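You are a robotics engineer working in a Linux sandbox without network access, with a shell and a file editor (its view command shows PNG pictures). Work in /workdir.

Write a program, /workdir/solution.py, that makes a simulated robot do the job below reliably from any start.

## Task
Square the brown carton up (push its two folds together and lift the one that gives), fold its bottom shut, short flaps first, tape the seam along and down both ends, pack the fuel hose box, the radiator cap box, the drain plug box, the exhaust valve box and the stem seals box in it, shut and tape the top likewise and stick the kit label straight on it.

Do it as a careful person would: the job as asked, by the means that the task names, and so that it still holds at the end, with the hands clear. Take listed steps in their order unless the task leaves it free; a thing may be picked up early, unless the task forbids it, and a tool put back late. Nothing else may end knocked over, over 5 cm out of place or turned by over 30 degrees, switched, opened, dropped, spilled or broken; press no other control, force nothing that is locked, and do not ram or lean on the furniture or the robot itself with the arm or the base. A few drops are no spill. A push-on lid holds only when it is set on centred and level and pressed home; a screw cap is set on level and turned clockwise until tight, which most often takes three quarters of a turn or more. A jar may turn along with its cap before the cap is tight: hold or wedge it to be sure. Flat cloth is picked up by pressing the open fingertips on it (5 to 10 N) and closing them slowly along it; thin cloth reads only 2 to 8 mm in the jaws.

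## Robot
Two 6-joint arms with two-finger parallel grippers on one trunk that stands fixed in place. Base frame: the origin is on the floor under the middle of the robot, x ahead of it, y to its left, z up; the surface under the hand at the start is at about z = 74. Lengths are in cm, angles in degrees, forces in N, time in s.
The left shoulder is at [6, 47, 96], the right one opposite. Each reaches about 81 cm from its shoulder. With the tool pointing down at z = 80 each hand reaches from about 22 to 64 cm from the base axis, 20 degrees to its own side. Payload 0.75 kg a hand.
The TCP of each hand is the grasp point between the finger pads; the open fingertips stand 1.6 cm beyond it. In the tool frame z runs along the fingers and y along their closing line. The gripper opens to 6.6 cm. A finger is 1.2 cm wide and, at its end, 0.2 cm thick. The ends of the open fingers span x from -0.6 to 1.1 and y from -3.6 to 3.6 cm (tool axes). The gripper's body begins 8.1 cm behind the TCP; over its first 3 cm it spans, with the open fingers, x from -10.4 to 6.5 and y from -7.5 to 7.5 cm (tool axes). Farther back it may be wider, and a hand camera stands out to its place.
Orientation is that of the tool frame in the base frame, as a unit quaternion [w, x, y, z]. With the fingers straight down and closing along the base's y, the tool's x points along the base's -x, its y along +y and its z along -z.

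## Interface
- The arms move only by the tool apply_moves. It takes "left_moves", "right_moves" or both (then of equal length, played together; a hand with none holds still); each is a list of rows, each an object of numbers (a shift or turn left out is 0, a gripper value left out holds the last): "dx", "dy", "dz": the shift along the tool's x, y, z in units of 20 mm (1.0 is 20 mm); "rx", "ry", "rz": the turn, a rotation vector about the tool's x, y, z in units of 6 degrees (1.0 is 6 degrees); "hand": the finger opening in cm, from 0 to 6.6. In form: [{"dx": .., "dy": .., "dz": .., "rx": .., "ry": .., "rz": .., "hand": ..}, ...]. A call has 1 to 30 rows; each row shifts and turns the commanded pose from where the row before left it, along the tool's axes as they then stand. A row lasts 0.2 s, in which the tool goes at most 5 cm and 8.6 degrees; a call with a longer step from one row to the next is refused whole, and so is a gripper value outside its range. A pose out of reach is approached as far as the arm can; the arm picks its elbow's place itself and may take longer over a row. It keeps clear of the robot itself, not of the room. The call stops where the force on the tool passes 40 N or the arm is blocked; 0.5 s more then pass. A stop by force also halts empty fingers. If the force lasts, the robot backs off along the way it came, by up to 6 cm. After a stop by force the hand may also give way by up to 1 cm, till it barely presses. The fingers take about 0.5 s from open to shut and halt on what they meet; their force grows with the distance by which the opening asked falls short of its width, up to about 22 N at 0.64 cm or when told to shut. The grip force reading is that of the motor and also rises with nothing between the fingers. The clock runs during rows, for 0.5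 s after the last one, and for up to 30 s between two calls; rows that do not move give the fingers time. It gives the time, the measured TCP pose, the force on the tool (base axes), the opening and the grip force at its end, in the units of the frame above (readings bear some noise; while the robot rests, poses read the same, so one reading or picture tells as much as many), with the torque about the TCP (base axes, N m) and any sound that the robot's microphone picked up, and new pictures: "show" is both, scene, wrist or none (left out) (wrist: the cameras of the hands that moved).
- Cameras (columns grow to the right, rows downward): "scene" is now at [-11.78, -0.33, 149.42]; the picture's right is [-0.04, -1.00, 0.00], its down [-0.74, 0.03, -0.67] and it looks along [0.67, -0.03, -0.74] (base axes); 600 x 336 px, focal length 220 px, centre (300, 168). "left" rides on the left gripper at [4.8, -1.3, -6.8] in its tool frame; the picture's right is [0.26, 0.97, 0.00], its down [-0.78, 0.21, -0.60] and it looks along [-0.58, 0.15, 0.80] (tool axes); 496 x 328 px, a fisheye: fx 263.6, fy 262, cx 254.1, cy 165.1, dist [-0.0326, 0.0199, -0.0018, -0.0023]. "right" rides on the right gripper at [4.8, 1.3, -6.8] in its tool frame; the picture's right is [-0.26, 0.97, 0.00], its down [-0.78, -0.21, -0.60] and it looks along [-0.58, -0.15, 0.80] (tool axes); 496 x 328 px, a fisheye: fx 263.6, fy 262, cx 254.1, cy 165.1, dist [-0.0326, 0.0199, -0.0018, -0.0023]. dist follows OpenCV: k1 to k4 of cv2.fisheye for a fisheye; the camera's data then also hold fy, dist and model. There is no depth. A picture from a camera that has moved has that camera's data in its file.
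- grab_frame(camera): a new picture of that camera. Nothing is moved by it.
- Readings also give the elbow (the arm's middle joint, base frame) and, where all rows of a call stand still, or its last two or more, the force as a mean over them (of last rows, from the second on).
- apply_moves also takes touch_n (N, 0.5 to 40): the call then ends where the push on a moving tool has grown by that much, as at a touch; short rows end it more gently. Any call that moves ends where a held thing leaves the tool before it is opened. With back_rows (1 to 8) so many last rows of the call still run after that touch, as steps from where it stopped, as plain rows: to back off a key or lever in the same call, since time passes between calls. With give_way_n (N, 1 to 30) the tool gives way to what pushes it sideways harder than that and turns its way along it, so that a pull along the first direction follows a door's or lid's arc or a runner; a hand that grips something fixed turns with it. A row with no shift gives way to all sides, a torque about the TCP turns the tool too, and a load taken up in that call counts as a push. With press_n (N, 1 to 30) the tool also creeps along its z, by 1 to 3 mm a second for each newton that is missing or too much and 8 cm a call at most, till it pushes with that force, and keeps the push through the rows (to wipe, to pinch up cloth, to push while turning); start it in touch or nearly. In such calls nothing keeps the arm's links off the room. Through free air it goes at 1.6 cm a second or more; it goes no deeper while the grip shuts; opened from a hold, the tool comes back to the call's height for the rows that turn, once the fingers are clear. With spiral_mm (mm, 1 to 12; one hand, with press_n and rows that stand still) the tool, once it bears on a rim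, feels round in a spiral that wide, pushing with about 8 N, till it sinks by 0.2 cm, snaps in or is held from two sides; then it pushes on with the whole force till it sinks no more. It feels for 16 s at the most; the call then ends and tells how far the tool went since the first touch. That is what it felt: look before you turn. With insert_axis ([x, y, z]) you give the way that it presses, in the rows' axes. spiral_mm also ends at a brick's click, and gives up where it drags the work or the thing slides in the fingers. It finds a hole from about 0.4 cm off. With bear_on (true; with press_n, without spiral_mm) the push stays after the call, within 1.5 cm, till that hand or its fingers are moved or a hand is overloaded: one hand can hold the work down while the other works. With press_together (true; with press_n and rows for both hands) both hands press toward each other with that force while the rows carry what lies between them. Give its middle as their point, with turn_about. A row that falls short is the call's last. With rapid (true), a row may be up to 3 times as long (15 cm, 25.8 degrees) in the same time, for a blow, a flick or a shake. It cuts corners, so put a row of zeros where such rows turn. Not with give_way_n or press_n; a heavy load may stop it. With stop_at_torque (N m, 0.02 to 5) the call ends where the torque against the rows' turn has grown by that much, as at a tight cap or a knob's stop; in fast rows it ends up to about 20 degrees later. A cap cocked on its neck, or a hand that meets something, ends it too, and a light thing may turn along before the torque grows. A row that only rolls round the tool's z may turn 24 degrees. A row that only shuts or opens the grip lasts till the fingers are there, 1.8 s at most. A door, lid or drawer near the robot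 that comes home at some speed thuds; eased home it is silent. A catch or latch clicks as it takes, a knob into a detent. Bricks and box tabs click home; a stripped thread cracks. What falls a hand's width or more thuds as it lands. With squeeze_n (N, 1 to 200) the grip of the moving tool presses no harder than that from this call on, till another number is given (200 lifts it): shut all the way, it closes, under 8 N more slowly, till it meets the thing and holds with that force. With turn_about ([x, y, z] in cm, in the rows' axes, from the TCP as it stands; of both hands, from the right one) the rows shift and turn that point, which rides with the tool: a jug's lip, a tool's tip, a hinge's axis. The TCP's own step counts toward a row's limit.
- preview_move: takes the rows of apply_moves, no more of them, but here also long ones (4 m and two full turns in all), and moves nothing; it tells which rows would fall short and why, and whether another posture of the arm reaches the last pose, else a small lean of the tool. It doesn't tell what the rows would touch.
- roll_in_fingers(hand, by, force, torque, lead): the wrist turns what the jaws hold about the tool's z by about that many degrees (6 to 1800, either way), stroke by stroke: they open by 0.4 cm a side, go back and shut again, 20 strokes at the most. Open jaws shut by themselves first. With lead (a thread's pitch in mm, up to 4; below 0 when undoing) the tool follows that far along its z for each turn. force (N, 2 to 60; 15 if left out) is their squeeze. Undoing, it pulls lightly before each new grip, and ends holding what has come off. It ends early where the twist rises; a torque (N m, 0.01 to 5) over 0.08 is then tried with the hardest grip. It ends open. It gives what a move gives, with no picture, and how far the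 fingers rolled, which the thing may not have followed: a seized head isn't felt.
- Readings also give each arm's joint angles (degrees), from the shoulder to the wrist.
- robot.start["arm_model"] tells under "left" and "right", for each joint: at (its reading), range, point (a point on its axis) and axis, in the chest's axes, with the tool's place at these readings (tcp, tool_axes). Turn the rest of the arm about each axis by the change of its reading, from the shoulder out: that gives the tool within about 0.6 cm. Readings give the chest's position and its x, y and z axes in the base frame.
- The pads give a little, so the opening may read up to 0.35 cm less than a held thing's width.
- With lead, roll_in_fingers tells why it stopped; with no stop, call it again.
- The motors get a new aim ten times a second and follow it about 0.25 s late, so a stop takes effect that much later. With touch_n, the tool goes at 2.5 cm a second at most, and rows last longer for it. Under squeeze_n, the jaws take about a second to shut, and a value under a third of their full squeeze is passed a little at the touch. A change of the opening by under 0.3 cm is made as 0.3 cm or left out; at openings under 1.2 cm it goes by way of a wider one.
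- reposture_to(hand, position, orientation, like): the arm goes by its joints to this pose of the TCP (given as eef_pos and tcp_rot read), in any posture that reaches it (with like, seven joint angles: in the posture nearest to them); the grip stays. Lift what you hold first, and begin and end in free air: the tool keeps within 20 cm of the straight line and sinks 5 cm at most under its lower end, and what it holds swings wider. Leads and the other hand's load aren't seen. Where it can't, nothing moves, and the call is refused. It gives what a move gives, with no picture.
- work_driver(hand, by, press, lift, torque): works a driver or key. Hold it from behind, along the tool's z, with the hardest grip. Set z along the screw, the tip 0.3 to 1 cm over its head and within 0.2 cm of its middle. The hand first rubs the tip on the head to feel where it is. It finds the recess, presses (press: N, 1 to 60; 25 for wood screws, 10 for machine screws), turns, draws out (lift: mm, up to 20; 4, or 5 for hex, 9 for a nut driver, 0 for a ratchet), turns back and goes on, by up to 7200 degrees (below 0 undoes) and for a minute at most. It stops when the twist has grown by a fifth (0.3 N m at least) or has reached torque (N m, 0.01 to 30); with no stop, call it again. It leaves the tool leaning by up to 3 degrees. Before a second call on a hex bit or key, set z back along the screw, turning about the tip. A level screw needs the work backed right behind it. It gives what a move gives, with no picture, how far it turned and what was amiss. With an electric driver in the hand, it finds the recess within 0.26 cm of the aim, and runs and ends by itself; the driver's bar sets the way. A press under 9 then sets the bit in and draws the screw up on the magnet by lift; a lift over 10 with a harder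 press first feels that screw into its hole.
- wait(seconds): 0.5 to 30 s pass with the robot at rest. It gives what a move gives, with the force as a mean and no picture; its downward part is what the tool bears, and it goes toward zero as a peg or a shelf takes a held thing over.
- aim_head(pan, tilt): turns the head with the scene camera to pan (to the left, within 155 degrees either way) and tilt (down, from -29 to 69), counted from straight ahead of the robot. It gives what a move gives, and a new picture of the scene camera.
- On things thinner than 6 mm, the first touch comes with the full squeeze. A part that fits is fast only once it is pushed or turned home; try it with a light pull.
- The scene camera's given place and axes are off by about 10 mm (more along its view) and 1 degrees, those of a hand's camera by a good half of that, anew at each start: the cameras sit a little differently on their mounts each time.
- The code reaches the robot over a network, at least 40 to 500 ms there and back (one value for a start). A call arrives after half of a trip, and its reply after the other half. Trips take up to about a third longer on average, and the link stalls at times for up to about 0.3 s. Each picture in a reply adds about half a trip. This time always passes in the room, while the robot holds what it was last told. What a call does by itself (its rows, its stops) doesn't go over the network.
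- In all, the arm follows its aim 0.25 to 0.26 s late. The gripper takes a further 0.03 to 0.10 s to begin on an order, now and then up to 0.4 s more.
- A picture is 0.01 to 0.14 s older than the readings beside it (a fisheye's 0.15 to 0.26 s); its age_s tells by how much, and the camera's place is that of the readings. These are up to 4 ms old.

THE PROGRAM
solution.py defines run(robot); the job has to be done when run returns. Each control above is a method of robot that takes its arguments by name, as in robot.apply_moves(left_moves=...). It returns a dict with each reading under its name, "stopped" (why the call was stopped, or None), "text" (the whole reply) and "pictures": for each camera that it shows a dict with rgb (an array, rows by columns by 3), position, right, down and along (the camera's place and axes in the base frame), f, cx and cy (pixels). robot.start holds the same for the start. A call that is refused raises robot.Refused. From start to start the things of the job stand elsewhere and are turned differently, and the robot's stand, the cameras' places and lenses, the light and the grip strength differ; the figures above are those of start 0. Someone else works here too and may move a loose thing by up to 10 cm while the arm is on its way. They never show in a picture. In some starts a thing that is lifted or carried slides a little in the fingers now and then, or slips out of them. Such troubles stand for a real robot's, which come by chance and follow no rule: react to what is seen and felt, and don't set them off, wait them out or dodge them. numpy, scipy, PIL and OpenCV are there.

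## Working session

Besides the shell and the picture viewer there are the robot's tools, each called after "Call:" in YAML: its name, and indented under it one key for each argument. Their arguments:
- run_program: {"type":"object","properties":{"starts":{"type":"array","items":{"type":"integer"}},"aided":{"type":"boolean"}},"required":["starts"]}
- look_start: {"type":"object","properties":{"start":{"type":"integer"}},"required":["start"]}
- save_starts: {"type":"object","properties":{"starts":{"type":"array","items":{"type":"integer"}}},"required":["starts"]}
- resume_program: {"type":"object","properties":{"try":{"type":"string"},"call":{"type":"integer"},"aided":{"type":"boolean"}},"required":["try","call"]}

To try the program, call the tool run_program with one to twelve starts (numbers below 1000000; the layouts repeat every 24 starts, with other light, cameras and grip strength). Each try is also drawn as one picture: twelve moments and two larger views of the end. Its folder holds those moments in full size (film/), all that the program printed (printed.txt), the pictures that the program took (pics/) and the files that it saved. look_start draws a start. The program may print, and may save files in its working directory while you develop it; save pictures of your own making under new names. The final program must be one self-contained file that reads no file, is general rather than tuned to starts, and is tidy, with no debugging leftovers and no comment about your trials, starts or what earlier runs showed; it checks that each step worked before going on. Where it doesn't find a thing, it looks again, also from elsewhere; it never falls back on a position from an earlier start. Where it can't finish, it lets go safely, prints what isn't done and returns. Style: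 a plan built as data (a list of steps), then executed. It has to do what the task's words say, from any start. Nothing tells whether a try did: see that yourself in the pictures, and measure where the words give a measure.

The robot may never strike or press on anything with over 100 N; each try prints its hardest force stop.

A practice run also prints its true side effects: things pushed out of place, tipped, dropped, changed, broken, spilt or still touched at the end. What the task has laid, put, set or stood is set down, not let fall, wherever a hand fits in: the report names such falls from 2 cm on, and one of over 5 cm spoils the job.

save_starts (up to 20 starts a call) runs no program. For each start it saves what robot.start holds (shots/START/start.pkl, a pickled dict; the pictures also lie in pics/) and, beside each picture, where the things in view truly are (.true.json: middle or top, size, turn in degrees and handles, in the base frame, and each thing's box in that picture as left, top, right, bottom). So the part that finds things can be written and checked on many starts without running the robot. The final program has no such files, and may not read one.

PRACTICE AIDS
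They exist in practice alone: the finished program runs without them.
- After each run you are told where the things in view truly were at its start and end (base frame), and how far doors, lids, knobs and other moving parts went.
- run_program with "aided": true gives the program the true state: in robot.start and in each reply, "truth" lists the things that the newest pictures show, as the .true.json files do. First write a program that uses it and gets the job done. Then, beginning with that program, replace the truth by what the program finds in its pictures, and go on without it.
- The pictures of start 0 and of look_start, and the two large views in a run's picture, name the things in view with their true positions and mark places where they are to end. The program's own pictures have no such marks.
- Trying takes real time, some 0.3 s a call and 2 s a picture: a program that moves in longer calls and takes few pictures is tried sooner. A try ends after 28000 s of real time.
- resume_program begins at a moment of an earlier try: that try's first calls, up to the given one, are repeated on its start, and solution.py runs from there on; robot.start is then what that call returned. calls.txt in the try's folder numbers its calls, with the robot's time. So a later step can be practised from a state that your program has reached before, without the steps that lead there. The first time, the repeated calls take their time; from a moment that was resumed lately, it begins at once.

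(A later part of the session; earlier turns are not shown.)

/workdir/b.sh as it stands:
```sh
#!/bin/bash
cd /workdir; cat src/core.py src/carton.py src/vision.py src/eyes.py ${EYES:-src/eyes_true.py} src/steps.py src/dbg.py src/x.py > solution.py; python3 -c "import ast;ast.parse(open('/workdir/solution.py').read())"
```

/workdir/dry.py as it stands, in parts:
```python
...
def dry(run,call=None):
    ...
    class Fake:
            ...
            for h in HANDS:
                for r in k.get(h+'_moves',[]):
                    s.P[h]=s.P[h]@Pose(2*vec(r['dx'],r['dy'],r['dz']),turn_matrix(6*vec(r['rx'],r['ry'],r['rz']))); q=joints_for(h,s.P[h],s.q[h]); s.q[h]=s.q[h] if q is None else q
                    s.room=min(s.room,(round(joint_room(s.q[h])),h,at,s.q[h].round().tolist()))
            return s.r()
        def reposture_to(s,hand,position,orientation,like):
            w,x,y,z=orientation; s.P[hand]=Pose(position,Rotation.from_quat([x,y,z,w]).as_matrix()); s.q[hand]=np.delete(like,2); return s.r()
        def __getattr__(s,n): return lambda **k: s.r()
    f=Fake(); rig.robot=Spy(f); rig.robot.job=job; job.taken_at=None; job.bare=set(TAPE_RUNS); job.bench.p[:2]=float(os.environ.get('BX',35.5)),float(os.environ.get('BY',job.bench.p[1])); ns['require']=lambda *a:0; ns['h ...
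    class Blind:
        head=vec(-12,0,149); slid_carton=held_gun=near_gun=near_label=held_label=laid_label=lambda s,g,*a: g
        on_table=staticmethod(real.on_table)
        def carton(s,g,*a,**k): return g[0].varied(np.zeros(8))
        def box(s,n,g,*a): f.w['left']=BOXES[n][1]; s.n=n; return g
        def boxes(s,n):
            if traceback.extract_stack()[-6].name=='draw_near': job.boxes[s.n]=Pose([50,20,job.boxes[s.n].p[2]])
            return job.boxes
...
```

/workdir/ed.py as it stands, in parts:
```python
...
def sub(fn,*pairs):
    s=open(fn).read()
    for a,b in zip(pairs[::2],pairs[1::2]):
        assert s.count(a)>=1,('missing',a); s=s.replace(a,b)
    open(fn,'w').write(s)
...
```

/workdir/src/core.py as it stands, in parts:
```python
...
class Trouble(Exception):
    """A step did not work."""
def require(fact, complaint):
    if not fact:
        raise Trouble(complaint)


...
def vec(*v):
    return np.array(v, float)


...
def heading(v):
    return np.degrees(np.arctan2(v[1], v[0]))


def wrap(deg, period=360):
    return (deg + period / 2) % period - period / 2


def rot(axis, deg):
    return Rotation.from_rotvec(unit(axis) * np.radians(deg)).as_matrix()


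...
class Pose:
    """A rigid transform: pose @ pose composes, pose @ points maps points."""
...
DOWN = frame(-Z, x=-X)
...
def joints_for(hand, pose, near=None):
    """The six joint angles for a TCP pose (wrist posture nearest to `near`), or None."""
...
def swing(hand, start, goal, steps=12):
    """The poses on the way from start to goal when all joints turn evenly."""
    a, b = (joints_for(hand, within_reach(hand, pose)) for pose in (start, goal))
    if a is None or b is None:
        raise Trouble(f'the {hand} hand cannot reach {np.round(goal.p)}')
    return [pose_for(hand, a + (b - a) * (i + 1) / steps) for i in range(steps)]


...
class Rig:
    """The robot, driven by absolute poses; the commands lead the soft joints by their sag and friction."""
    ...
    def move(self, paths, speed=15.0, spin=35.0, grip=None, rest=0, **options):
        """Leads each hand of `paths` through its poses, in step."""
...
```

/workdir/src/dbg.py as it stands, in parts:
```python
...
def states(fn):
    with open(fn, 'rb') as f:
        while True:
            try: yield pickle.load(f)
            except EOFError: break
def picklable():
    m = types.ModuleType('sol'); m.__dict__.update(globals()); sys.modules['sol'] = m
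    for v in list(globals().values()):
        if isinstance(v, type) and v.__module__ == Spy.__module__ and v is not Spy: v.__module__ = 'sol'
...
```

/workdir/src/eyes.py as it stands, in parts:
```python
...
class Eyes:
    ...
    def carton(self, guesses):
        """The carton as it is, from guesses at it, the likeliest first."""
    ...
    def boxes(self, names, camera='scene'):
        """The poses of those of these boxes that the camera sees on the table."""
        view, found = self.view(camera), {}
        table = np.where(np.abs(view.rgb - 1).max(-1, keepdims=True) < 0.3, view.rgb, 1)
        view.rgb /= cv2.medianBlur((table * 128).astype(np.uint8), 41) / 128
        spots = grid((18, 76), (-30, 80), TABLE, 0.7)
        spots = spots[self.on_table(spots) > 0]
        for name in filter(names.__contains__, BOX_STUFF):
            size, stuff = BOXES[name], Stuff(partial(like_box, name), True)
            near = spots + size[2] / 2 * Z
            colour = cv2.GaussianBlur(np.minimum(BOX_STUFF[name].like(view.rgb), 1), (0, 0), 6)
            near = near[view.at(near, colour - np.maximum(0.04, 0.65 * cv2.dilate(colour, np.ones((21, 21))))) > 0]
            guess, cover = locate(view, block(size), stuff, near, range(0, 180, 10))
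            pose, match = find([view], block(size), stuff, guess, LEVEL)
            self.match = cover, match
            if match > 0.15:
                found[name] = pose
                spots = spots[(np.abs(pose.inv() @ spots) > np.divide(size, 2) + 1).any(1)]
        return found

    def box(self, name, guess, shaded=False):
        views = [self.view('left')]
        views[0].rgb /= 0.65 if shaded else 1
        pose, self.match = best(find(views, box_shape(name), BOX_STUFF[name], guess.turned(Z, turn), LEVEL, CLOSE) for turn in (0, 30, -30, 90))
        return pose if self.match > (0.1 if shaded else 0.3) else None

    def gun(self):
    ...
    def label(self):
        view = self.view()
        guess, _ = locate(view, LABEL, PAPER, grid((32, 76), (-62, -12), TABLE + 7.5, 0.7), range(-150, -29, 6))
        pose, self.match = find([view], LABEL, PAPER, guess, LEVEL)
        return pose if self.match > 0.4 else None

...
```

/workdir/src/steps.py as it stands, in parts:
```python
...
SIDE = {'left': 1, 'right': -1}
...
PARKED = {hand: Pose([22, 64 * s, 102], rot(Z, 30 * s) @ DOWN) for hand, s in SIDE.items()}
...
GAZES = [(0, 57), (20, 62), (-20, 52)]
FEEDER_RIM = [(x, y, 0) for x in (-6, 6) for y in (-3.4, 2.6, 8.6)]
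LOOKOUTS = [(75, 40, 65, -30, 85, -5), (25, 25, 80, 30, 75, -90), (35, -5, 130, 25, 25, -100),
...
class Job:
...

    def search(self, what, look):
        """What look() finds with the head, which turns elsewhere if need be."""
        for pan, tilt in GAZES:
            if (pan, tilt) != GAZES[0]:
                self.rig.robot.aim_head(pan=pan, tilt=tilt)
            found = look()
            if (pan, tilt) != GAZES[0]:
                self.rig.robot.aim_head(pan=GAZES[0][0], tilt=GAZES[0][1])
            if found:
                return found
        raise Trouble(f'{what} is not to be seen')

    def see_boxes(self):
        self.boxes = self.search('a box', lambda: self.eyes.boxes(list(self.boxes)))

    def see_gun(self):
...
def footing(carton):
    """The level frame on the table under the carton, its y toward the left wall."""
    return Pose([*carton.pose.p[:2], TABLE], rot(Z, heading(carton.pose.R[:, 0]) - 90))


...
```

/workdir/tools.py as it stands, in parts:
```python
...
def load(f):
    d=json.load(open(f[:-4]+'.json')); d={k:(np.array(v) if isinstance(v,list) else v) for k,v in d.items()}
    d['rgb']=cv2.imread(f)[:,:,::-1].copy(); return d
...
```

```bash
cd /workdir && cat src/vision.py src/dbg.py; cat sum.sh lg.sh; cat ed.py
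```

```text
# ---------------------------------------------------------------- fitting blocks to pictures

def ramp(value, low, high):
    return np.clip((value - low) / (high - low), 0, 1)


def tint(hue, width, strength, rgb):
    """How well, from 0 to 1, colours match a hue (red 0, green 120, blue 240) of at least this strength."""
    r, g, b = np.moveaxis(rgb, -1, 0)
    chroma = (r - (g + b) / 2 + 0.866j * (g - b)) / (rgb.max(-1) + 0.1)
    off = np.abs(wrap(np.angle(chroma, deg=True) - hue))
    return ramp(np.abs(chroma), strength / 2, strength) * ramp(off, width + 6, width)


def whiteness(level, rgb):
    return 5 * np.log(np.maximum(rgb.min(-1) / level, 1))


def darkness(rgb):
    return ramp(rgb.max(-1), 0.62, 0.45) * ramp(rgb.min(-1) + 0.05, 0.65 * rgb.max(-1), 0.8 * rgb.max(-1) + 0.01)


# `edged` stuff has dark parts beside it; for other stuff a dark neighbour is the robot, in front of it.
Stuff = namedtuple('Stuff', 'like edged', defaults=[False])


class View:
    """A picture, its colours scaled so that the grey table reads 1, and its camera (axes: right, down, along)."""

    def __init__(self, picture, pose, grey=1):
        self.pose, self.dist = pose, picture.get('dist')
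        self.focal = vec(picture['f'], picture.get('fy', picture['f']))
        self.centre = vec(picture['cx'], picture['cy']) - 0.5
        self.rgb = (picture['rgb'] / grey).astype(np.float32)

    def pixels(self, points):
        """Where points, given in the camera's axes, show."""
        off = np.hypot(points[..., 0], points[..., 1]) + 1e-9
        angle = np.minimum(np.arctan2(off, points[..., 2]), 1.4)
        radius = np.tan(angle) if self.dist is None else angle * np.polyval([*self.dist[::-1], 1], angle**2)
        return self.centre + self.focal * points[..., :2] * (radius / off)[..., None]

    def colours(self, pixels, image=None):
        image = self.rgb if image is None else image.astype(np.float32)
        rows = pixels.reshape(-1, *pixels.shape[-2:]).astype(np.float32)
        return cv2.remap(image, rows, None, cv2.INTER_LINEAR).reshape(pixels.shape[:-1] + image.shape[2:])

    def at(self, points, image=None):
        return self.colours(self.pixels(self.pose.inv() @ points), image)


def block(size, pose=Pose()):
    """A list of one block: its middle and its three half edges."""
    return np.vstack([pose.p, (pose.R * size).T / 2])[None]


def drum(radius, height, pose):
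    """A cylinder, made of blocks."""
    return np.vstack([block((2 * radius, radius * 0.39, height), pose @ Pose(R=rot(Z, turn))) for turn in np.arange(0, 180, 22.5)])


def placed(pose, blocks):
    return blocks @ pose.R.T + np.outer((1, 0, 0, 0), pose.p)


def depths(blocks, rays):
    """Per block and ray from the origin: how many ray lengths away they meet."""
    inverse = np.linalg.inv(blocks[:, 1:])
    slope = rays @ inverse + 1e-12
    middle, half = blocks[:, :1] @ inverse / slope, 1 / np.abs(slope)
    enter, leave = (middle - half).max(-1), (middle + half).min(-1)
    return np.where((0 < enter) & (enter < leave), enter, np.inf)


class Outline:
    """Points along the edges of blocks that stand out in a view; `inner` ones have another block behind them."""

    def __init__(self, view, blocks):
        blocks = placed(view.pose.inv(), blocks)
        pixel = np.linalg.norm(blocks[:, 0], axis=1).mean() / view.focal[0]
        eyes = -(blocks[:, :1] @ np.linalg.inv(blocks[:, 1:]))[:, 0]
        rows = []
        for n, axis, a, b in product(range(len(blocks)), range(3), (-1, 1), (-1, 1)):
            if (a * eyes[n, axis - 2] > 1) != (b * eyes[n, axis - 1] > 1):
                count = min(30, int(np.linalg.norm(blocks[n, axis + 1]) / pixel / 1.2))
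                rows += [(n, axis + 1, 1, *([(2 * i + 1) / count - 1, a, b] * 2)[3 - axis:6 - axis]) for i in range(count)]
        (self.owner, axis), self.mix = np.array(rows)[:, :2].T.astype(int), np.array(rows)[:, 2:]
        points = self.points(blocks)
        reach = np.linalg.norm(points, axis=1)
        out = unit(np.cross(blocks[self.owner, axis], points))
        out *= (-np.sign(np.sum(out * blocks[self.owner, 0], axis=1)) * reach / view.focal[0])[:, None]
        behind, faces = (depths(blocks, points + 2.5 * out) - 1) * reach, unit(blocks[:, 3])
        flush = (np.abs(np.sum(faces[self.owner] * faces[behind.argmin(0)], axis=1)) > 0.9) & (behind.min(0) < 3)
        pixels = view.pixels(points)
        thin = np.isinf(depths(blocks, points - 2 * out).min(0))
        shown = (((depths(blocks, points).min(0) - 1) * reach > -0.6) & (behind.min(0) > -3) & ~flush & ~thin
                 & (np.abs(pixels - view.centre) < view.centre).all(1))
        self.view, self.inner = view, np.isfinite(behind.min(0))[shown]
        self.owner, self.mix, self.out, self.pixels = self.owner[shown], self.mix[shown], out[shown], pixels[shown]
        self.normal = unit(view.pixels(points[shown] + self.out) - self.pixels)

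    def points(self, blocks):
        return np.einsum('nk,nkj->nj', self.mix, blocks[self.owner])

    def shifts(self, blocks, camera):
        """By how many pixels the points move outward when the blocks and the camera's pose become these."""
        return np.sum((self.view.pixels(camera.inv() @ self.points(blocks)) - self.pixels) * self.normal, axis=1)

    def edges(self, stuff, radius):
        """Per point: how far out the picture has an edge of this stuff, and how clear it is."""
        steps = np.arange(-2 * radius - 3, 2 * radius + 3.1, 0.5)
        rgb = cv2.blur(self.view.colours(self.pixels[:, None] + steps[:, None] * self.normal[:, None]), (3, 1))
        like, hidden = stuff.like(rgb), darkness(rgb) * (not stuff.edged)
        slope = np.linalg.norm(rgb[:, 2:] - rgb[:, :-2], axis=-1)
        before, peak, after = slope[:, 2:-4], slope[:, 3:-3], slope[:, 4:-2]
        contrast = ramp(peak / (np.linalg.norm(rgb[:, 4:-4], axis=-1) + 0.2), 0.02, 0.12)
        clear = np.where(self.inner[:, None], 0.6 * like[:, :-8] * like[:, 8:], np.clip(like[:, :-8] - like[:, 8:], 0, 1))
        clear *= contrast * (1 - hidden[:, 8:]) * (peak > before) * (peak >= after)
        offset = steps[4:-4] + np.clip((after - before) / (8 * peak - 4 * (before + after) + 1e-9), -0.25, 0.25)
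        pick = np.arange(len(clear)), (clear * np.exp(-(offset / radius)**2 / 2)).argmax(1)
        return offset[pick], clear[pick]

    def support(self, stuff):
        """The length, in pixels, that lies on an edge, less that which plainly doesn't."""
        offset, clear = self.edges(stuff, 1.5)
        inside, beside = self.view.colours(self.pixels + np.multiply.outer((-2, 2), self.normal))
        plain = (1 - darkness(inside)) * (1 - darkness(beside))
        wrong = 1 - stuff.like(inside) + np.abs(stuff.like(beside) - self.inner)
        crowd = np.exp(-np.sum((self.pixels[:, None] - self.pixels)**2, axis=-1) / 12).sum(1)
        return np.sum((clear * np.exp(-offset**2 / 4) - plain * (0.25 + 0.5 * wrong)) * 6 / crowd)


def fit(views, shape, spread, stuff, radii=(4, 3, 2, 1.5, 1, 1), cameras=None):
    """The values, within about `spread` of zero, that lay the blocks shape(values) on the pictures' edges.

    Also returns the share of the outline that then lies on an edge. With cameras(values) the views move too.
    """
    spread = np.asarray(spread, float)
    values, poses = np.zeros(len(spread)), [view.pose for view in views]
    cameras = cameras or (lambda values: poses)
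    for radius in radii:
        for view, pose in zip(views, cameras(values)):
            view.pose = pose
        outlines = {n: outline for n, view in enumerate(views) for outline in [Outline(view, shape(values))] if len(outline.pixels)}
        if not outlines:
            return values, 0
        offset, clear = np.hstack([outline.edges(stuff, radius) for outline in outlines.values()])
        trials = [(shape(values + step), cameras(values + step)) for step in np.diag(spread / 100)]
        slopes = 100 * np.array([np.hstack([outline.shifts(blocks, moved[n]) for n, outline in outlines.items()])
                                 for blocks, moved in trials])
        step = np.zeros(len(spread))
        for tolerance in radius * vec(3, 2, 1.3, 1, 1):
            weighted = slopes * clear / (1 + ((offset - step @ slopes) / tolerance)**2)**2 / (6 * radius**2)
            step = np.linalg.solve(weighted @ slopes.T + np.eye(len(spread)), weighted @ offset - values / spread)
        values += step * spread
    return values, np.mean(clear * np.exp(-((offset - step @ slopes) / radius)**2 / 2))


def nudge(values):
    return Pose(values[:3], turn_matrix(values[3:6]))


def best(options):
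    """Of (thing, score) pairs, the one with the highest score."""
    return max(options, key=lambda option: option[1])


def locate(view, blocks, stuff, spots, turns):
    """Of these spots and turns about the vertical, the pose in which the blocks best cover the stuff, and how well."""
    like = np.minimum(stuff.like(view.rgb), 1)
    options = [(Pose(), -1)]
    for turn in turns if len(spots) else ():
        turned = placed(Pose(R=rot(Z, turn)), blocks)
        outline = Outline(view, placed(Pose(spots.mean(0)), turned))
        points, out = outline.points(turned)[~outline.inner], outline.out[~outline.inner] @ view.pose.R.T
        scores = sum(view.at(spots[:, None] + points - gap * out, like) - view.at(spots[:, None] + points + gap * out, like)
                     for gap in (1, 3)).mean(1) / 2
        options.append((Pose(spots[scores.argmax()], rot(Z, turn)), scores.max()))
    return best(options)


def grid(xs, ys, z, step):
    return np.array([(x, y, z) for x in np.arange(*xs, step) for y in np.arange(*ys, step)])


def slid(values):
    return Pose([*values[:2], 0], rot(Z, values[2]))


def find(views, blocks, stuff, guess, spread, radii=(2, 1.5, 1, 1)):
    """The pose of a rigid thing near a guess, and the share of its outline that shows."""
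    values, match = fit(views, lambda values: placed(guess @ nudge(values), blocks), spread, stuff, radii)
    return guess @ nudge(values), match

from scipy.optimize import least_squares
import pickle, glob, os, sys, types, copy, traceback
np.set_printoptions(precision=1, suppress=True, linewidth=200)
KNOWN = ('stopped','text','clock','truth','pictures','chest position','chest axes','head pan, tilt','stops so far')
def rep(g, tag, hands=HANDS):
    print(tag, end=' ')
    for h in ([hands] if isinstance(hands,str) else hands):
        print(f'{h[0]} e', g.lag(h).round(1), 'F', g.force(h).round().astype(int), 'w%.1f' % g.opening(h), end='  ')
    print(g.heard, g.reply['stopped'] or '')
def truth(g):
    return {n.replace('brown carton ', ''): t for n, t in g.robot.truth.items()}
def snap(g, *cams):
    for c in cams or ('scene',): g.robot.grab_frame(camera=c)
def _key(r): return (r['clock'], tuple(r['left_eef_pos']), tuple(r['right_eef_pos']))
class Spy:
    def __init__(s, robot):
        s._r = robot; s.start = s.last = robot.start; s.Refused = robot.Refused; s.n = 0; s.job = None; s.step = 0
        s.truth = {t['name']: t for t in robot.start.get('truth', [])}
    def __reduce__(s): return (int, ())
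    def dump(s):
        with open('state3.pkl', 'ab') as f: pickle.dump((_key(s.last), s.n, s.step, s.truth, pickle.dumps(s.job)), f)
    def __getattr__(s, name):
        f = getattr(s._r, name)
        def call(**kw):
            was = s.last; r = f(**kw); s.n += 1
            if 'left_eef_pos' in r: s.last = r
            PICS.update(r.get('pictures') or {})
            if r.get('stopped') and not ('left the tool' in r['stopped'] and 'fold_short_flaps' in [l.name for l in traceback.extract_stack()]):
                print('   !! stop at call', s.n, r['stopped'][11:75])
                if 'blocked' in r['stopped']:
                    h = 'left' if 'left hand' in r['stopped'] else 'right'; n = int(re.search(r'row (\d+)', r['stopped'])[1])
                    if len(kw[h + '_moves']) < 30:
                        P = s.job.rig.sent[h]; L = [P.p]
                        for w in kw[h + '_moves'][::-1]: P = P @ Pose(2 * vec(w['dx'], w['dy'], w['dz']), turn_matrix(6 * vec(w['rx'], w['ry'], w['rz']))).inv(); L.insert(0, P.p)
                        print('     cmd', *L[max(0, n - 4):n + 1], 'was', was[h + '_eef_pos'], 'is', r[h + '_eef_pos'], r[h + '_force'], round(r['clock'] - was['clock'], 1))
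            if 'short' in r.get('text', ''): print('   !! short at call', s.n, [l[-110:] for l in r['text'].split('\n') if 'short' in l])
            new = {t['name']: t for t in r.get('truth', [])}
            if sum('carton' in n for n in new) >= 4: s.truth = {n: t for n, t in s.truth.items() if 'carton' not in n}
            s.truth.update(new)
            return r
        return call
def mark(job, name=''):
    spy = job.rig.robot; spy.dump(); print(f'@{spy.n} t{spy.last["clock"]:.0f} {name}')
def states(fn):
    with open(fn, 'rb') as f:
        while True:
            try: yield pickle.load(f)
            except EOFError: break
def picklable():
    m = types.ModuleType('sol'); m.__dict__.update(globals()); sys.modules['sol'] = m
    for v in list(globals().values()):
        if isinstance(v, type) and v.__module__ == Spy.__module__ and v is not Spy: v.__module__ = 'sol'
def run(robot):
    picklable()
    spy = Spy(robot); job = None
    if robot.start['clock'] > 0:
        k = _key(robot.start); best = None
        for fn in sorted(glob.glob('../*/state3.pkl'))[::-1][:400]:
            for e in states(fn):
                d = abs(e[0][0] - k[0]) * 0.01 + np.abs(np.array(e[0][1:]) - np.array(k[1:])).sum()
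                if best is None or d < best[0] - 1e-9: best = (d, e, fn)
            if best and best[0] < 1e-6: break
        print('resumed', best[0], best[1][1:3], best[2])
        _, spy.n, spy.step, spy.truth, blob = best[1]; job = pickle.loads(blob); job.rig.robot = spy
    spy.job = job = job or Job(spy); job.__dict__.setdefault('gun_home', job.gun)
    if JUMP: spy.step = [f[0].startswith(JUMP) for f in FLAT].index(True)
    fails = {}; prepare(job)
    def where(e): return ' '.join(f'{l.name}:{l.lineno}' for l in traceback.extract_tb(e.__traceback__) if l.name not in ('run', 'require', 'move', 'call', '_traced', '_traced2', '_command'))
    try:
        while spy.step < len(FLAT) and not any(f[0].startswith(UNTIL) for f in FLAT[:spy.step + 1]):
            name, first, action, *args = FLAT[spy.step]
            try: action(job, *args); spy.step += 1; mark(job, name)
            except (Trouble, spy.Refused) as e:
                print('TROUBLE', where(e), str(e)[:110]); fails[first] = fails.get(first, 0) + 1
                part = PLAN[int(name.split()[0])]; done = False
                for _ in range(2):
                    try: withdraw(job); done = bool(part.done and part.done(job)); break
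                    except (Trouble, spy.Refused) as e: print('TROUBLE', where(e), str(e)[:110])
                spy.step = first + done * len(part.steps); mark(job, 'withdrawn')
                if not done and fails[first] >= TRIES: print('GAVE UP'); return
        extra(job); print('DONE')
    except Exception: print('CRASH', traceback.format_exc()[-900:])
    finally: print('END call', spy.n, ' ' * 3000)
FLAT = []; TRIES = 3
for _i, (_, _steps, _) in enumerate(PLAN): FLAT += [(f'{_i} {s[0].__name__}' + ''.join(' ' + a for a in s[1:] if isinstance(a, str)), len(FLAT), *s) for s in _steps]

def true_carton(g):
    T = truth(g) if not isinstance(g, dict) else g
    sq = [T[w + ' wall']['now'] if w != 'back' else 180 - T['back wall']['now'] for w in WALLS if w + ' wall' in T]
    fl = {(w, e): T[f'{w} {e} flap']['now'] for w in WALLS for e in ENDS if f'{w} {e} flap' in T}
    c = Carton(Pose(), sq[0] if sq else 90, fl); A = []; B = []
    if 'brown carton' in T: A.append(c.wall('front')[0]); B.append(T['brown carton']['centre'])
    for w in WALLS:
        if w + ' wall' in T: A.append(c.wall(w)[0]); B.append(T[w + ' wall']['centre'])
    for (w, e) in fl:
        h, al, d, _ = c.flap(w, e); t = T[f'{w} {e} flap']
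        A += [h, h + d * FLAP / 2]; B += [t['pivot'], t['centre']]
    if len(A) < 4: return None
    A = np.array(A); B = np.array(B)
    R = Rotation.align_vectors(B - B.mean(0), A - A.mean(0))[0].as_matrix()
    c.pose = Pose(B.mean(0) - R @ A.mean(0), R); c.res = np.abs(c.pose @ A - B).max(); c.seen = fl; c.sq_seen = bool(sq)
    return c
def cstr(c):
    seen = getattr(c, 'seen', c.flaps)
    f = lambda e: ' '.join(f'{w[0]}{c.flaps[w, e]:.0f}' for w in WALLS if (w, e) in seen and abs(c.flaps[w, e]) > 2)
    return f'p {c.pose.p} yaw {heading(c.pose.R[:,0]):.0f} tilt {np.degrees(np.arccos(np.clip(c.pose.R[2,2],-1,1))):.0f} sq {c.square:.0f} B[{f("bottom")}] T[{f("top")}]'
def tr(g, *names):
    snap(g); T = truth(g); c = true_carton(g)
    s = cstr(c) if c else 'no carton'
    for n in names:
        if n in T: s += f' | {n[:8]} ' + ' '.join(str(v) for k, v in T[n].items() if k in ('centre', 'yaw', 'tilt'))
    print('     T:', s)
def true_gun(g, guess):
    t=truth(g).get('red tape gun')
    if not t: return None
    def f(x):
        P=Pose(guess.p+x[:3],turn_matrix(x[3:])@guess.R)
        m=-P.R[:,1]
        return np.r_[P@[5,14.1,0]-t['centre'],P@[3.3,23.4,0]-t['handles'][0],0.1*wrap(heading(m)-t['yaw'])*np.hypot(*m[:2]),0.1*(np.degrees(np.arccos(min(1,P.R[2,2])))-t['tilt']),x[3:]*0.002]
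    x=least_squares(f,np.zeros(6)+.01).x
    return Pose(guess.p+x[:3],turn_matrix(x[3:])@guess.R)
def true_pose(g, name):
    t = truth(g).get(name)
    return t and Pose(t['centre'], rot(Z, t['yaw']))
def record(g, kind, arg, *cams):
    pics = {c: g.robot.grab_frame(camera=c)['pictures'][c] for c in cams}
    who = [l.name for l in traceback.extract_stack()]; who = who[who.index('run') + 1]
    with open('rec.pkl', 'ab') as f:
        pickle.dump(dict(kind=kind, who=who, n=g.robot.n, arg=arg, pics=pics, truth=truth(g), reply={k: v for k, v in g.reply.items() if k not in ('pictures', 'truth')}), f)
def merged_carton(g, guess):
    c = true_carton(g); seen = dict.fromkeys(c.flaps, np.nan) | c.seen
    c = Carton(c.pose, c.square, seen).carried(Pose()); guess = min(np.atleast_1d(guess), key=lambda o: o.pose.gap(c.pose)[1])
    c.flaps = {k: guess.flaps[k] if np.isnan(v) else v for k, v in c.flaps.items()}
    return c
UNTIL = 'zzz'; JUMP = ''
def extra(job): pass
def prepare(job): pass
TRACE = {}
_move = Rig.move
LEANS = []
def _traced(s, paths, **k):
    try: return _traced2(s, paths, **k)
    finally:
        if LEANS and max(l for h, l in LEANS) > 25: print('   lean', max(LEANS, key=lambda e: e[1]), [f'{l.name}:{l.lineno}' for l in traceback.extract_stack()][-2], file=sys.__stdout__ if 'dry' in sys.argv[0] else None)
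        LEANS.clear()
        names = [l.name for l in traceback.extract_stack()]
        if any(n.startswith(('tape_', 'tear_')) for n in names):
            HEARD.append(s.heard.replace('heard:', '').replace('rip', 'r').replace('snap', 'S').replace(',', '').replace(' ', '') + '|' * (k.get('speed') == 3))
        elif s.heard or max(max(np.linalg.norm(s.lag(h)) / LOUD, np.linalg.norm(s.force(h)) / 32) for h in paths) > 0.9: rep(s, '  ' + [f'{l.name}:{l.lineno}' for l in traceback.extract_stack() if l.name not in ('press', '_pressed', 'grip', 'approach', 'roll', 'lower', 'brace')][-2], list(paths))
HEARD = []; LOUD = 3.3
_sight = sight_roller
def roller_text(job):
    s = job.rig; c = true_carton(s); Q = deck(c).inv() @ true_gun(s, s.pose('right') @ job.hold.inv())
    return Q.p, deck(c), f'ln{heading((Q.R[2, 1], Q.R[0, 1])):.0f} c{(c.pose.p - job.bench.p) @ job.bench.R[:, :2]}'
def sight_roller(job, point, inward):
    m = _sight(job, point, inward); s = job.rig; k = [i for i in range(3) if not inward[i]]; est = deck(job.carton).inv() @ m; t = 'est %s' % est[k]
    if getattr(s.robot, 'truth', None): p, top, t = roller_text(job); t = f'{p} e{(est - p)[k]} {t}'
    HEARD.append(f' {t} lag %.1f ' % -(s.lag('right') @ deck(job.carton).R @ inward))
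    return m
_stroke = stroke
def stroke(job, *a):
    try: _stroke(job, *a)
    finally: print('  tape', ''.join(HEARD)); HEARD.clear()
def _traced2(s, paths, **k):
    who = [l.name for l in traceback.extract_stack() if l.name in TRACE]
    if not who or k.get('rest'): return _move(s, paths, **k)
    every = TRACE[who[-1]]; paths = {h: p if isinstance(p, list) else [p] for h, p in paths.items()}
    for i in range(0, max(map(len, paths.values())), every):
        part = {h: p[i:i + every] for h, p in paths.items() if len(p) > i}
        ok = _move(s, part, **k); hd = s.heard; snap(s); c = true_carton(s)
        print(f'#{s.robot.n}', ' '.join(f'{h[0]}{s.lag(h).round(1)}' for h in part), hd, watch(s, c))
    return True
Rig.move = _traced
def watch(g, c):
    job = g.robot.job
    if g.load['right'] and hasattr(job, 'hold') and c:
        P = true_gun(g, g.pose('right') @ job.hold.inv()); Q = deck(c).inv() @ P
        return f'roller {Q.p} lean {heading((Q.R[2,1], Q.R[0,1])):.0f} c {c.pose.p[:2]} ' + cstr(c).split(' sq ')[1]
    return cstr(c) if c else ''
#!/bin/bash
# sum.sh [RUN]: troubles and the last mark of each try
cd /workdir; N=${1:-$(ls runs | tail -1 | cut -d_ -f1)}
for R in $(ls -dv runs/${N}_*); do echo "== ${R:5} $(grep '^@' $R/printed.txt | grep -v withdrawn | tail -1)"; grep -E "^TROUBLE|^Trouble|^Not done|^The job|CRASH|DONE|Error|!! |label off${2:+|$2}" $R/printed.txt | sed 's/  */ /g; s/; the comm.*//; s/a move was stopped.*//; s/the force on the tool passed its limit at/F/' | cut -c1-130 | head -${L:-8}; done
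#!/bin/bash
# lg.sh RUN FROM [N]: the log from the first line matching FROM
sed -n "/$2/,\$p" /workdir/runs/$1/printed.txt | cut -c1-${W:-190} | sed 's/ *$//; s/  */ /g; s/\[ /[/g; s/; the comm.*//; s/a move was stopped.*//' | uniq | head -${3:-25}
import re,sys
def put(fn, text, before=None):
    """Replaces the top-level defs in `text` by name, or inserts them before `before`."""
    s=open(fn).read()
    for block in re.split(r'\n(?=def |class )', '\n'+text.strip('\n'))[1:]:
        name=re.match(r'(def|class) \w+[(:]',block).group(0); block=block.rstrip('\n')+'\n'
        m=re.search(r'^'+re.escape(name)+r'.*\n(?:(?:[ ].*)?\n)*',s,re.M)
        if m: s=s[:m.start()]+block+('\n\n' if m.end()<len(s) else '')+s[m.end():]
        elif before: i=s.index('\n'+before)+1; s=s[:i]+block+'\n\n'+s[i:]
        else: s=s.rstrip('\n')+'\n\n\n'+block
    open(fn,'w').write(s)
def sub(fn,*pairs):
    s=open(fn).read()
    for a,b in zip(pairs[::2],pairs[1::2]):
        assert s.count(a)>=1,('missing',a); s=s.replace(a,b)
    open(fn,'w').write(s)
S='/workdir/src/steps.py'; C='/workdir/src/core.py'
EY='/workdir/src/eyes.py'; V='/workdir/src/vision.py'; K='/workdir/src/carton.py'; D='/workdir/src/dbg.py'; ET='/workdir/src/eyes_true.py'
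```

```bash
cd /workdir && cat > /tmp/e.py <<'EOF'
from ed import *
sub(S, '''    def see_boxes(self):
        self.boxes = self.search('a box', lambda: self.eyes.boxes(list(self.boxes)))
''', '''    def missing_boxes(self):
        """Looks for the unpacked boxes, with the head and then with the left hand; returns the names of those not seen."""
        rig, found = self.rig, {}

        def look(camera='scene'):
            found.update(self.eyes.boxes(list(self.boxes), camera) | found)
            return len(found) == len(self.boxes)
        if not self.glance(look):
            for pose in OVER_BOXES:
                rig.move({'left': swing('left', rig.aim['left'], pose)}, rest=2)
                if look('left'):
                    break
            rig.move({'left': swing('left', rig.aim['left'], PARKED['left'])})
        self.boxes.update(found)
        return [name for name in self.boxes if name not in found]

    def see_boxes(self):
        missing = self.missing_boxes()
        require(not missing, f'the {" and the ".join(missing)} cannot be seen')
''', '''    def search(self, what, look):
        """What look() finds with the head, which turns elsewhere if need be."""
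''', '''    def glance(self, look):
        """What look() finds with the head, which turns elsewhere if need be."""
''', '''                return found
        raise Trouble(f'{what} is not to be seen')
''', '''                return found

    def search(self, what, look):
        found = self.glance(look)
        require(found, f'{what} cannot be seen')
        return found
''', '''FEEDER_RIM =''', '''OVER_BOXES = [Pose([38, y, 106], rot(Y, 15) @ DOWN) for y in (58, 36, 14)]
FEEDER_RIM =''')
sub('/workdir/dry.py', "def boxes(s,n):", "def boxes(s,n,*a):", "if traceback.extract_stack()[-6].name=='draw_near':", "if [l.name for l in traceback.extract_stack()][-7]=='draw_near':")
EOF
python3 /tmp/e.py 2>&1 || PYTHONPATH=/workdir python3 /tmp/e.py; ./b.sh && ./dry.py 119 2>&1 | tail -30; cat t.py; cat rec.py | head -60
```

```text
dry ok 19_start15 1050
DRY FAIL 19_start16 2 break_open the right hand cannot reach [46. 18. 90.] None ['break_open:1169 rig.move(through([hands(angle, push - 2.3) for angle in (75, 88, 98)])']
dry ok 19_start17 984
dry ok 19_start18 1029
Traceback (most recent call last):
  File "/workdir/./dry.py", line 55, in <module>
    for run in sorted(glob.glob(f'/workdir/runs/{sys.argv[1]}'+('' if 'start' in sys.argv[1] else '*'))): dry(run,*map(int,sys.argv[2:]))
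                                                                                                          ~~~^^^^^^^^^^^^^^^^^^^^^^^^^^^^
  File "/workdir/./dry.py", line 8, in dry
    job=pickle.loads(e[4]); job.bench.R=rot(Z,float(os.environ.get("H",140))); rig=job.rig; job.outcomes=[]; job.gun_home=job.gun
                            ^^^^^^^^^^^
AttributeError: 'NoneType' object has no attribute 'R' and no __dict__ for setting new attributes
import sys,glob,pickle
ns={'__name__':'sol'}; exec(compile(open('/workdir/solution.py').read(),'solution.py','exec'),ns); globals().update({k:v for k,v in ns.items() if k[0]!='_'})
from t import *
picklable()
def recs(run): 
    return [r for d in sorted(glob.glob(f'/workdir/runs/{run}*')) for f in sorted(glob.glob(d+'/rec*.pkl')) for r in [dict(e, run=d[14:]) for e in states(f)]]
def sheet(ims, cols, fn='/workdir/v/a.png'):
    h,w=ims[0].shape[:2]; W=np.zeros((h*((len(ims)+cols-1)//cols), w*cols,3),np.uint8)
    for i,im in enumerate(ims): W[i//cols*h:(i//cols+1)*h, i%cols*w:(i%cols+1)*w]=im if im.ndim==3 else im[...,None]
    cv2.imwrite(fn,W[:,:,::-1])
def given(p): return Pose(p['position'], frame(p['along'], x=p['right']))
def draw(view, blocks, stuff=None, s=2, im=None, col=(0,255,255)):
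    if im is None: im=cv2.resize(np.clip(view.rgb*150,0,255).astype(np.uint8),None,fx=s,fy=s,interpolation=cv2.INTER_CUBIC)
    o=Outline(view, blocks); ok=np.ones(len(o.pixels),bool)
    if stuff and len(ok): off,cl=o.edges(stuff,1); ok=(abs(off)<1.2)&(cl>0.2)
    for p,k in zip(o.pixels,ok):
        u,v=((p+.5)*s).astype(int)
        if 0<=u<im.shape[1]-1 and 0<=v<im.shape[0]-1: im[v:v+2,u:u+2]=col if k else (255,0,0)
    return im
class Replay:
    """Eyes on recorded pictures."""
    def __init__(s): s.robot=s; s.zero={h:np.zeros(6) for h in HANDS}; s.eyes=RealEyes(s)
    def use(s,r): s.r=r; s.reply=r['reply']; return s.eyes
    def grab_frame(s,camera): return {'pictures':s.r['pics']}
    correction,joints,pose,opening=Rig.correction,Rig.joints,Rig.pose,Rig.opening
def old_replay(run):
    R=[r for r in recs(run) if r['run']==run]; g=Replay(); e=g.eyes
    fn=f'v/cal_{run}.pkl'
    if not os.path.exists(fn):
        sid={'081_start6':'082_start6','081_start2':'082_start2'}.get(run); p=[r for r in R if r['kind']=='survey'][0]; c=true_carton(p['truth'])
        if sid:
            Q=[r for r in recs(sid) if r['run']==sid]; p=Q[0]['pics']['scene']
            e.calibrate([('scene',None,View(p,given(p)))]+[(h,np.delete(r['reply'][h+'_joint angles'],2),View(r['pics'][h],given(r['pics'][h]))) for r in Q[1::3] for h in [r['arg'][0]]])
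        else:
            v=g.use(p).view(); rgb=v.at(grid((30,60),(-35,50),TABLE,2)); e.grey['scene']=np.median(rgb[np.ptp(rgb,axis=1)<.17*rgb.max(1)],0); v=e.view(); P=v.pose
            e.mount['scene']=nudge(fit([v],lambda x:c.blocks(),[1,1,1.5,1,1,1],CARDBOARD,(8,5,3,2,1,1),lambda x:[P@nudge(x)])[0]); e.grey['left']=e.grey['right']=vec(135,135,135)
        pickle.dump((e.grey,e.mount,g.zero),open(fn,'wb'))
    e.grey,e.mount,g.zero=pickle.load(open(fn,'rb')); return g,R
def crop(im,uv,w,h):
    u,v=np.clip(np.array(uv,int)-(w//2,h//2),0,(im.shape[1]-w,im.shape[0]-h)); return im[v:v+h,u:u+w]
def replay(run):
    R=[r for r in recs(run) if r['run']==run]; g=Replay(); e=g.eyes
    cal=[r for r in R if r['kind']=='calibrate'] or [next(states(sorted(f for f in glob.glob(f'/workdir/runs/*_{run.split("_")[1]}/rec*.pkl') if f[14:]<run and next(states(f))['kind']=='calibrate')[-1]))]
    _,e.grey,e.mount,g.zero,e.table=cal[-1]['args']; return g,R
def names(*a): return sorted(os.path.basename(d) for x in a for d in glob.glob(f'/workdir/runs/{x}'+('' if 'start' in x else '*')))
```

```bash
cd /workdir && cat > /tmp/l.py <<'EOF'
from t import *
import json
for i in range(24):
    f=sorted(glob.glob(f'/workdir/shots/{i}/**/*scene*.true.json',recursive=True))
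    if not f: print(i,'none'); continue
    T=json.load(open(f[0])); T=T if isinstance(T,list) else T.get('things',T)
    T={t['name']:t for t in T}
    g=T['red tape gun']; l=T['kit label']; c=T.get('brown carton')
    h=np.array(g['handles'][0]); R=rot(Z,g['yaw']+90); gp=h-R@vec(3.3,23.4,0)
    L=Pose(l['centre'],rot(Z,-90+wrap(l['yaw']+90,180)))
    off=[y+(37.5 if abs(x-46)<4 else 32) for x,y,_ in L@FEEDER_RIM]
    print(i,'gun',gp[:2],g['yaw'],'label',L.p[:2],round(heading(L.R[:,0])),'carton',c and c['centre'][:2],c and c['yaw'],'site',round(gp[1]+30),round(max(off)), 'bench', round(max(gp[1]+19,L.p[1]+22,-8)))
EOF
PYTHONPATH=. python3 /tmp/l.py; ls shots/16 shots/16/pics; ls runs/119_start16
```

```text
shots/16:
pics
start.pkl

shots/16/pics:
000_left.json
000_left.png
000_left.true.json
000_right.json
000_right.png
000_right.true.json
000_scene.json
000_scene.png
000_scene.true.json
calls.txt
film
film.png
pics
printed.txt
rec0.pkl
rec1.pkl
solution.py
state3.pklTraceback (most recent call last):
  File "/tmp/l.py", line 1, in <module>
    from t import *
  File "/workdir/t.py", line 2, in <module>
    ns={'__name__':'sol'}; exec(compile(open('/workdir/solution.py').read(),'solution.py','exec'),ns); globals().update({k:v for k,v in ns.items() if k[0]!='_'})
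                           ~~~~^^^^^^^^^^^^^^^^^^^^^^^^^^^^^^^^^^^^^^^^^^^^^^^^^^^^^^^^^^^^^^^^^^^^^^
  File "solution.py", line 7, in <module>
    import cv2
ModuleNotFoundError: No module named 'cv2'
```

```bash
cd /workdir && echo $PYTHONPATH; cp /tmp/l.py lay3.py; python3 lay3.py; grep -c missing_boxes src/steps.py
```

```text
2Traceback (most recent call last):
  File "/workdir/lay3.py", line 8, in <module>
    g=T['red tape gun']; l=T['kit label']; c=T.get('brown carton')
      ~^^^^^^^^^^^^^^^^
KeyError: 'red tape gun'
```

View /workdir/shots/16/pics/000_scene.png

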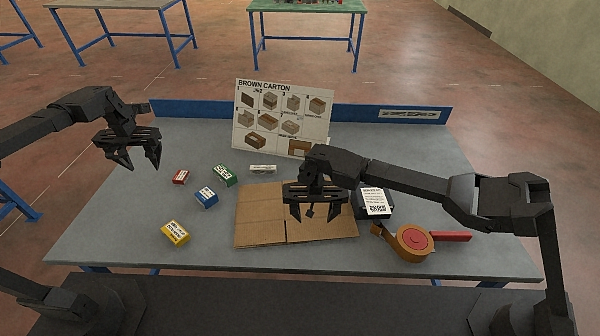

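```bash
cd /workdir && cat > lay3.py <<'EOF'
from t import *
import json
A={}
for d in glob.glob('/workdir/shots/*'):
    i=int(d.split('/')[-1])
    for f in glob.glob(d+'/pics/*.true.json'):
        T=json.load(open(f)); T=T if isinstance(T,list) else T.get('things',T)
        A.setdefault(i%24,{}).update({t['name']:t for t in T})
for i in range(24):
    T=A[i]; g=T.get('red tape gun'); l=T.get('kit label'); c=T.get('brown carton')
    if not g or not l: print(i,'?',bool(g),bool(l)); continue
    h=np.array(g['handles'][0]); R=rot(Z,g['yaw']+90); gp=h-R@vec(3.3,23.4,0)
    L=Pose(l['centre'],rot(Z,-90+wrap(l['yaw']+90,180)))
    off=[y+(37.5 if abs(x-46)<4 else 32) for x,y,_ in L@FEEDER_RIM]
    print(i,'gun',gp[:2],g['yaw'],'label',L.p[:2],round(heading(L.R[:,0])),'carton',c and c['centre'][:2],c and c['yaw'],'site',round(gp[1]+30),round(max(off)), 'bench', round(max(gp[1]+19,L.p[1]+22,-8)))
print(A[16].keys()); print([ (k,v) for k,v in A[16].items() if 'feeder' in k or 'sheet' in k or 'card' in k])
EOF
python3 lay3.py
```

```text
0 ? False True
1 gun [ 46.7 -35.7] 70.0 label [ 55.9 -44.1] -66 carton [45.4, -4.6] -104.0 site -6 -3 bench -8
2 gun [ 40.  -30.6] 90.0 label [ 58.5 -45.5] -90 carton [47.2, 3.3] -96.0 site -1 -8 bench -8
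3 ? False True
4 gun [ 46.1 -31.2] 67.0 label [ 53.3 -44.9] -81 carton [47.0, 1.6] -106.0 site -1 -2 bench -8
5 gun [ 35.  -25.6] 90.0 label [ 53.5 -40.5] -90 carton [38.5, 8.5] -90.0 site 4 -2 bench -7
6 ? False True
7 ? False True
8 gun [ 47.4 -34.1] 92.0 label [ 59.8 -43.7] -95 carton None None site -4 -5 bench -8
9 ? False True
10 ? False True
11 ? False True
12 ? False True
13 ? False True
14 ? False True
15 ? False True
16 ? False True
17 gun [ 40.  -25.6] 90.0 label [ 58.5 -40.5] -90 carton [43.5, 8.5] -90.0 site 4 -2 bench -7
18 ? False True
19 gun [ 35.  -25.6] 90.0 label [ 53.5 -40.5] -90 carton [38.5, 8.5] -90.0 site 4 -2 bench -7
20 gun [ 40.  -25.6] 90.0 label [ 58.5 -40.5] -90 carton [43.5, 8.5] -90.0 site 4 -2 bench -7
21 ? False True
22 ? False True
23 gun [ 35.  -20.6] 90.0 label [ 43.4 -32.4] -65 carton [31.6, 13.2] -80.0 site 9 14 bench -2
dict_keys(['brown carton', 'fuel hose box', 'brown carton inside', 'radiator cap box', 'drain plug box', 'exhaust valve box', 'stem seals box', 'kit label', 'brown carton back bottom flap', 'brown carton back wall', 'brown carton front bottom flap', 'brown carton left bottom flap', 'label feeder', 'brown carton left wall', 'brown carton back top flap', 'brown carton left top flap', 'brown carton front top flap'])
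[('label feeder', {'name': 'label feeder', 'centre': [49.1, -22.6, 77.7], 'size': [12.0, 11.8, 7.5], 'yaw': -85.0, 'tilt': 0, 'foot_top_z': [74.0, 81.5], 'box': [-33, 21, 6, 94]})]
```

```bash
cd /workdir && cat > lay3.py <<'EOF'
from t import *
picklable()
seen={}
for d in sorted(glob.glob('/workdir/runs/1[01]*')):
    i=int(d.split('start')[-1])%24
    try:
        e=next(states(d+'/state3.pkl')); job=pickle.loads(e[4])
        if job.site is not None and e[2]==1: seen[i]=job
    except Exception as x: pass
for i,j in sorted(seen.items()):
    off=[y+(37.5 if abs(x-46)<4 else 32) for x,y,_ in j.label@FEEDER_RIM]
    print(i,'gun',j.gun.p[:2],round(heading(j.gun.R[:,1])),'label',j.label.p[:2],round(heading(j.label.R[:,0])),'carton',j.carton.pose.p[:2],round(heading(footing(j.carton).R[:,0])),'site',round(j.gun.p[1]+30),round(max(off)),'bench',round(j.bench.p[1]))
EOF
python3 lay3.py; ./lg.sh 119_start16 "@" 70
```

```text
0 gun [ 32.  -28.9] -83 label [ 44.4 -40.3] -114 carton [29.6 -5.2] 4 site 1 4 bench -8
1 gun [ 46.8 -35.1] -109 label [ 56.1 -43.9] -66 carton [ 43.3 -12.6] -13 site -5 -3 bench -8
2 gun [ 40.1 -30.6] -89 label [ 58.7 -45.6] -90 carton [46.4 -5.3] -7 site -1 -8 bench -8
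3 gun [ 37.3 -37. ] -84 label [ 49.  -47.7] -82 carton [41.2 -7.5] 14 site -7 -5 bench -8
4 gun [ 46.4 -31.3] -111 label [ 54.2 -45.1] -80 carton [45.1 -6.6] -16 site -1 -2 bench -8
5 gun [ 34.2 -26.2] -89 label [ 53.4 -41.5] -91 carton [38.3 -0.7] -1 site 4 -3 bench -7
6 gun [ 39.1 -35.5] -90 label [ 57.7 -50.9] -91 carton [ 43.5 -10.2] -1 site -5 -13 bench -8
7 gun [ 48.  -27.1] -89 label [ 66.3 -35. ] -120 carton [42.  -1.4] 26 site 3 4 bench -8
8 gun [ 46.4 -34.3] -86 label [ 59.7 -44. ] -95 carton [47.7 -7.7] 1 site -4 -6 bench -8
9 gun [ 41.3 -33. ] -96 label [ 51.7 -42.2] -125 carton [48.5 -9.7] -6 site -3 -3 bench -8
10 gun [ 34.1 -35.4] -90 label [ 52.4 -50.3] -90 carton [38.1 -9.9] 0 site -5 -7 bench -8
11 gun [ 43.2 -28.1] -89 label [ 53.6 -29.7] -91 carton [40.6 -2.5] -13 site 2 8 bench -8
12 gun [ 45.6 -28.3] -91 label [ 55.3 -36.3] -107 carton [35.4  0.5] 9 site 2 2 bench -8
13 gun [ 43.  -39.6] -104 label [ 51.4 -39.6] -88 carton [46.6 -8.4] -16 site -10 4 bench -8
14 gun [ 39.2 -20. ] -89 label [ 57.8 -35.2] -90 carton [43.3  5.4] 0 site 10 3 bench -1
15 gun [ 34.1 -36.2] -90 label [ 42.2 -41.2] -88 carton [32.  -9.7] 1 site -6 2 bench -8
16 gun [ 40.1 -22.5] -89 label [ 47.  -23.1] -85 carton [47.6  4.2] 8 site 7 21 bench -1
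17 gun [ 40.1 -25.3] -88 label [ 59.2 -40.1] -90 carton [44.   0.3] 1 site 5 -2 bench -6
18 gun [ 42.1 -34.9] -80 label [ 61.  -45.4] -77 carton [ 40.  -12.1] -12 site -5 -6 bench -8
20 gun [ 40.4 -25.3] -89 label [ 58.8 -40.2] -90 carton [43.9  0. ] 0 site 5 -2 bench -6
21 gun [ 39.1 -31.2] -69 label [ 63.6 -50.5] -54 carton [43.5 -9.5] 0 site -1 -9 bench -8
22 gun [ 38.8 -32.3] -83 label [ 62.4 -35.6] -115 carton [35.6 -1.7] 3 site -2 3 bench -8
23 gun [ 35.  -20.4] -90 label [ 43.3 -32.4] -66 carton [32.8  4.7] 9 site 10 14 bench -1
@40 t79 0 survey
 EYE box radiator [0.4 -0.8 -0.1 -1.5] 0.59
 EYE box fuel hose [0.6 -0.7 -0.1 -1.1] 0.54
 EYE box drain plu [0.4 -0.8 -0.1 -0.1] 0.86
 EYE boxes radiator [0.4 -0.2 0. 80.3] [0.5 0.5]
 EYE box exhaust v [0.3 -0.8 -0.1 -0.8] 0.85
 EYE boxes radiator [0.3 -0.2 0. 80.4] [0.5 0.5]
@100 t205 1 make_room
 T: p [47.2 4.5 74.7] yaw 98 tilt 90 sq 2 B[] T[]
 T: p [46.2 19.1 74.7] yaw 88 tilt 90 sq 2 B[] T[]
 T: p [45.8 20.4 74.7] yaw 89 tilt 90 sq 2 B[] T[]
@113 t227 2 slide_flat
 T: p [45.8 20.4 74.7] yaw 89 tilt 90 sq 2 B[] T[]
 T: p [45.7 25.9 82. ] yaw 89 tilt 90 sq 60 B[] T[] EYE [1. -0. -0.3 2.1 -1.7 0. 0. 0. 0. ] 160.88
 T: p [45.8 22.2 76.6] yaw 89 tilt 90 sq 16 B[] T[]
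TROUBLE break_open:1126 see_carton:916 search:902 the carton is not to be seen
 T: p [44.9 29.8 77.5] yaw 86 tilt 90 sq 21 B[] T[]
@149 t334 withdrawn
 T: p [44.9 29.8 77.5] yaw 86 tilt 90 sq 21 B[] T[]
 lean ('right', 26) approach:923
 T: p [44.9 29.8 77.4] yaw 86 tilt 90 sq 21 B[] T[]
TROUBLE slide_flat:1098 press:330 in_step:196 swing:159 the right hand cannot reach [44. 15. 77.]
 T: p [44.9 29.8 77.5] yaw 86 tilt 90 sq 21 B[] T[]
@161 t359 withdrawn
 T: p [44.9 29.8 77.5] yaw 86 tilt 90 sq 21 B[] T[]
 lean ('right', 26) approach:923
 T: p [44.9 29.8 77.4] yaw 86 tilt 90 sq 21 B[] T[]
TROUBLE slide_flat:1098 press:330 in_step:196 swing:159 the right hand cannot reach [44. 15. 77.]
 T: p [44.9 29.8 77.5] yaw 86 tilt 90 sq 21 B[] T[]
@173 t384 withdrawn
GAVE UP
END call 173
```

```bash
cd /workdir && python3 - <<'EOF'
from ed import *
sub('/workdir/dry.py', "    job=pickle.loads(e[4]); job.bench", "    job=pickle.loads(e[4])\n    if job.bench is None: return\n    job.bench", "    f=Fake();", "    Rig.lag=lambda s,h: vec(0,0.9*SIDE[h],0) if traceback.extract_stack()[-2].name=='break_open' and s.aim['left'].p[1]-s.aim['right'].p[1]<42 else s.pose(h).p-s.aim[h].p\n    f=Fake();")
EOF
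./dry.py 119 2>&1 | tail -30; python3 - <<'EOF'
from t import *
for p in OVER_BOXES: print(joints_for('left',p))
EOF
```

```text
dry ok 19_start15 1047
dry ok 19_start16 1072
dry ok 19_start17 981
dry ok 19_start18 1026
dry ok 19_start20 992
dry ok 19_start21 1017
dry ok 19_start22 1044
dry ok 19_start23 1080
[-16.5   5.4  84.6  -4.3 104.4 -17. ]
[ 16.5   5.4  84.6   4.3 104.4  17. ]
[ 41.6  30.7  46.7  10.8 113.5  45. ]
```

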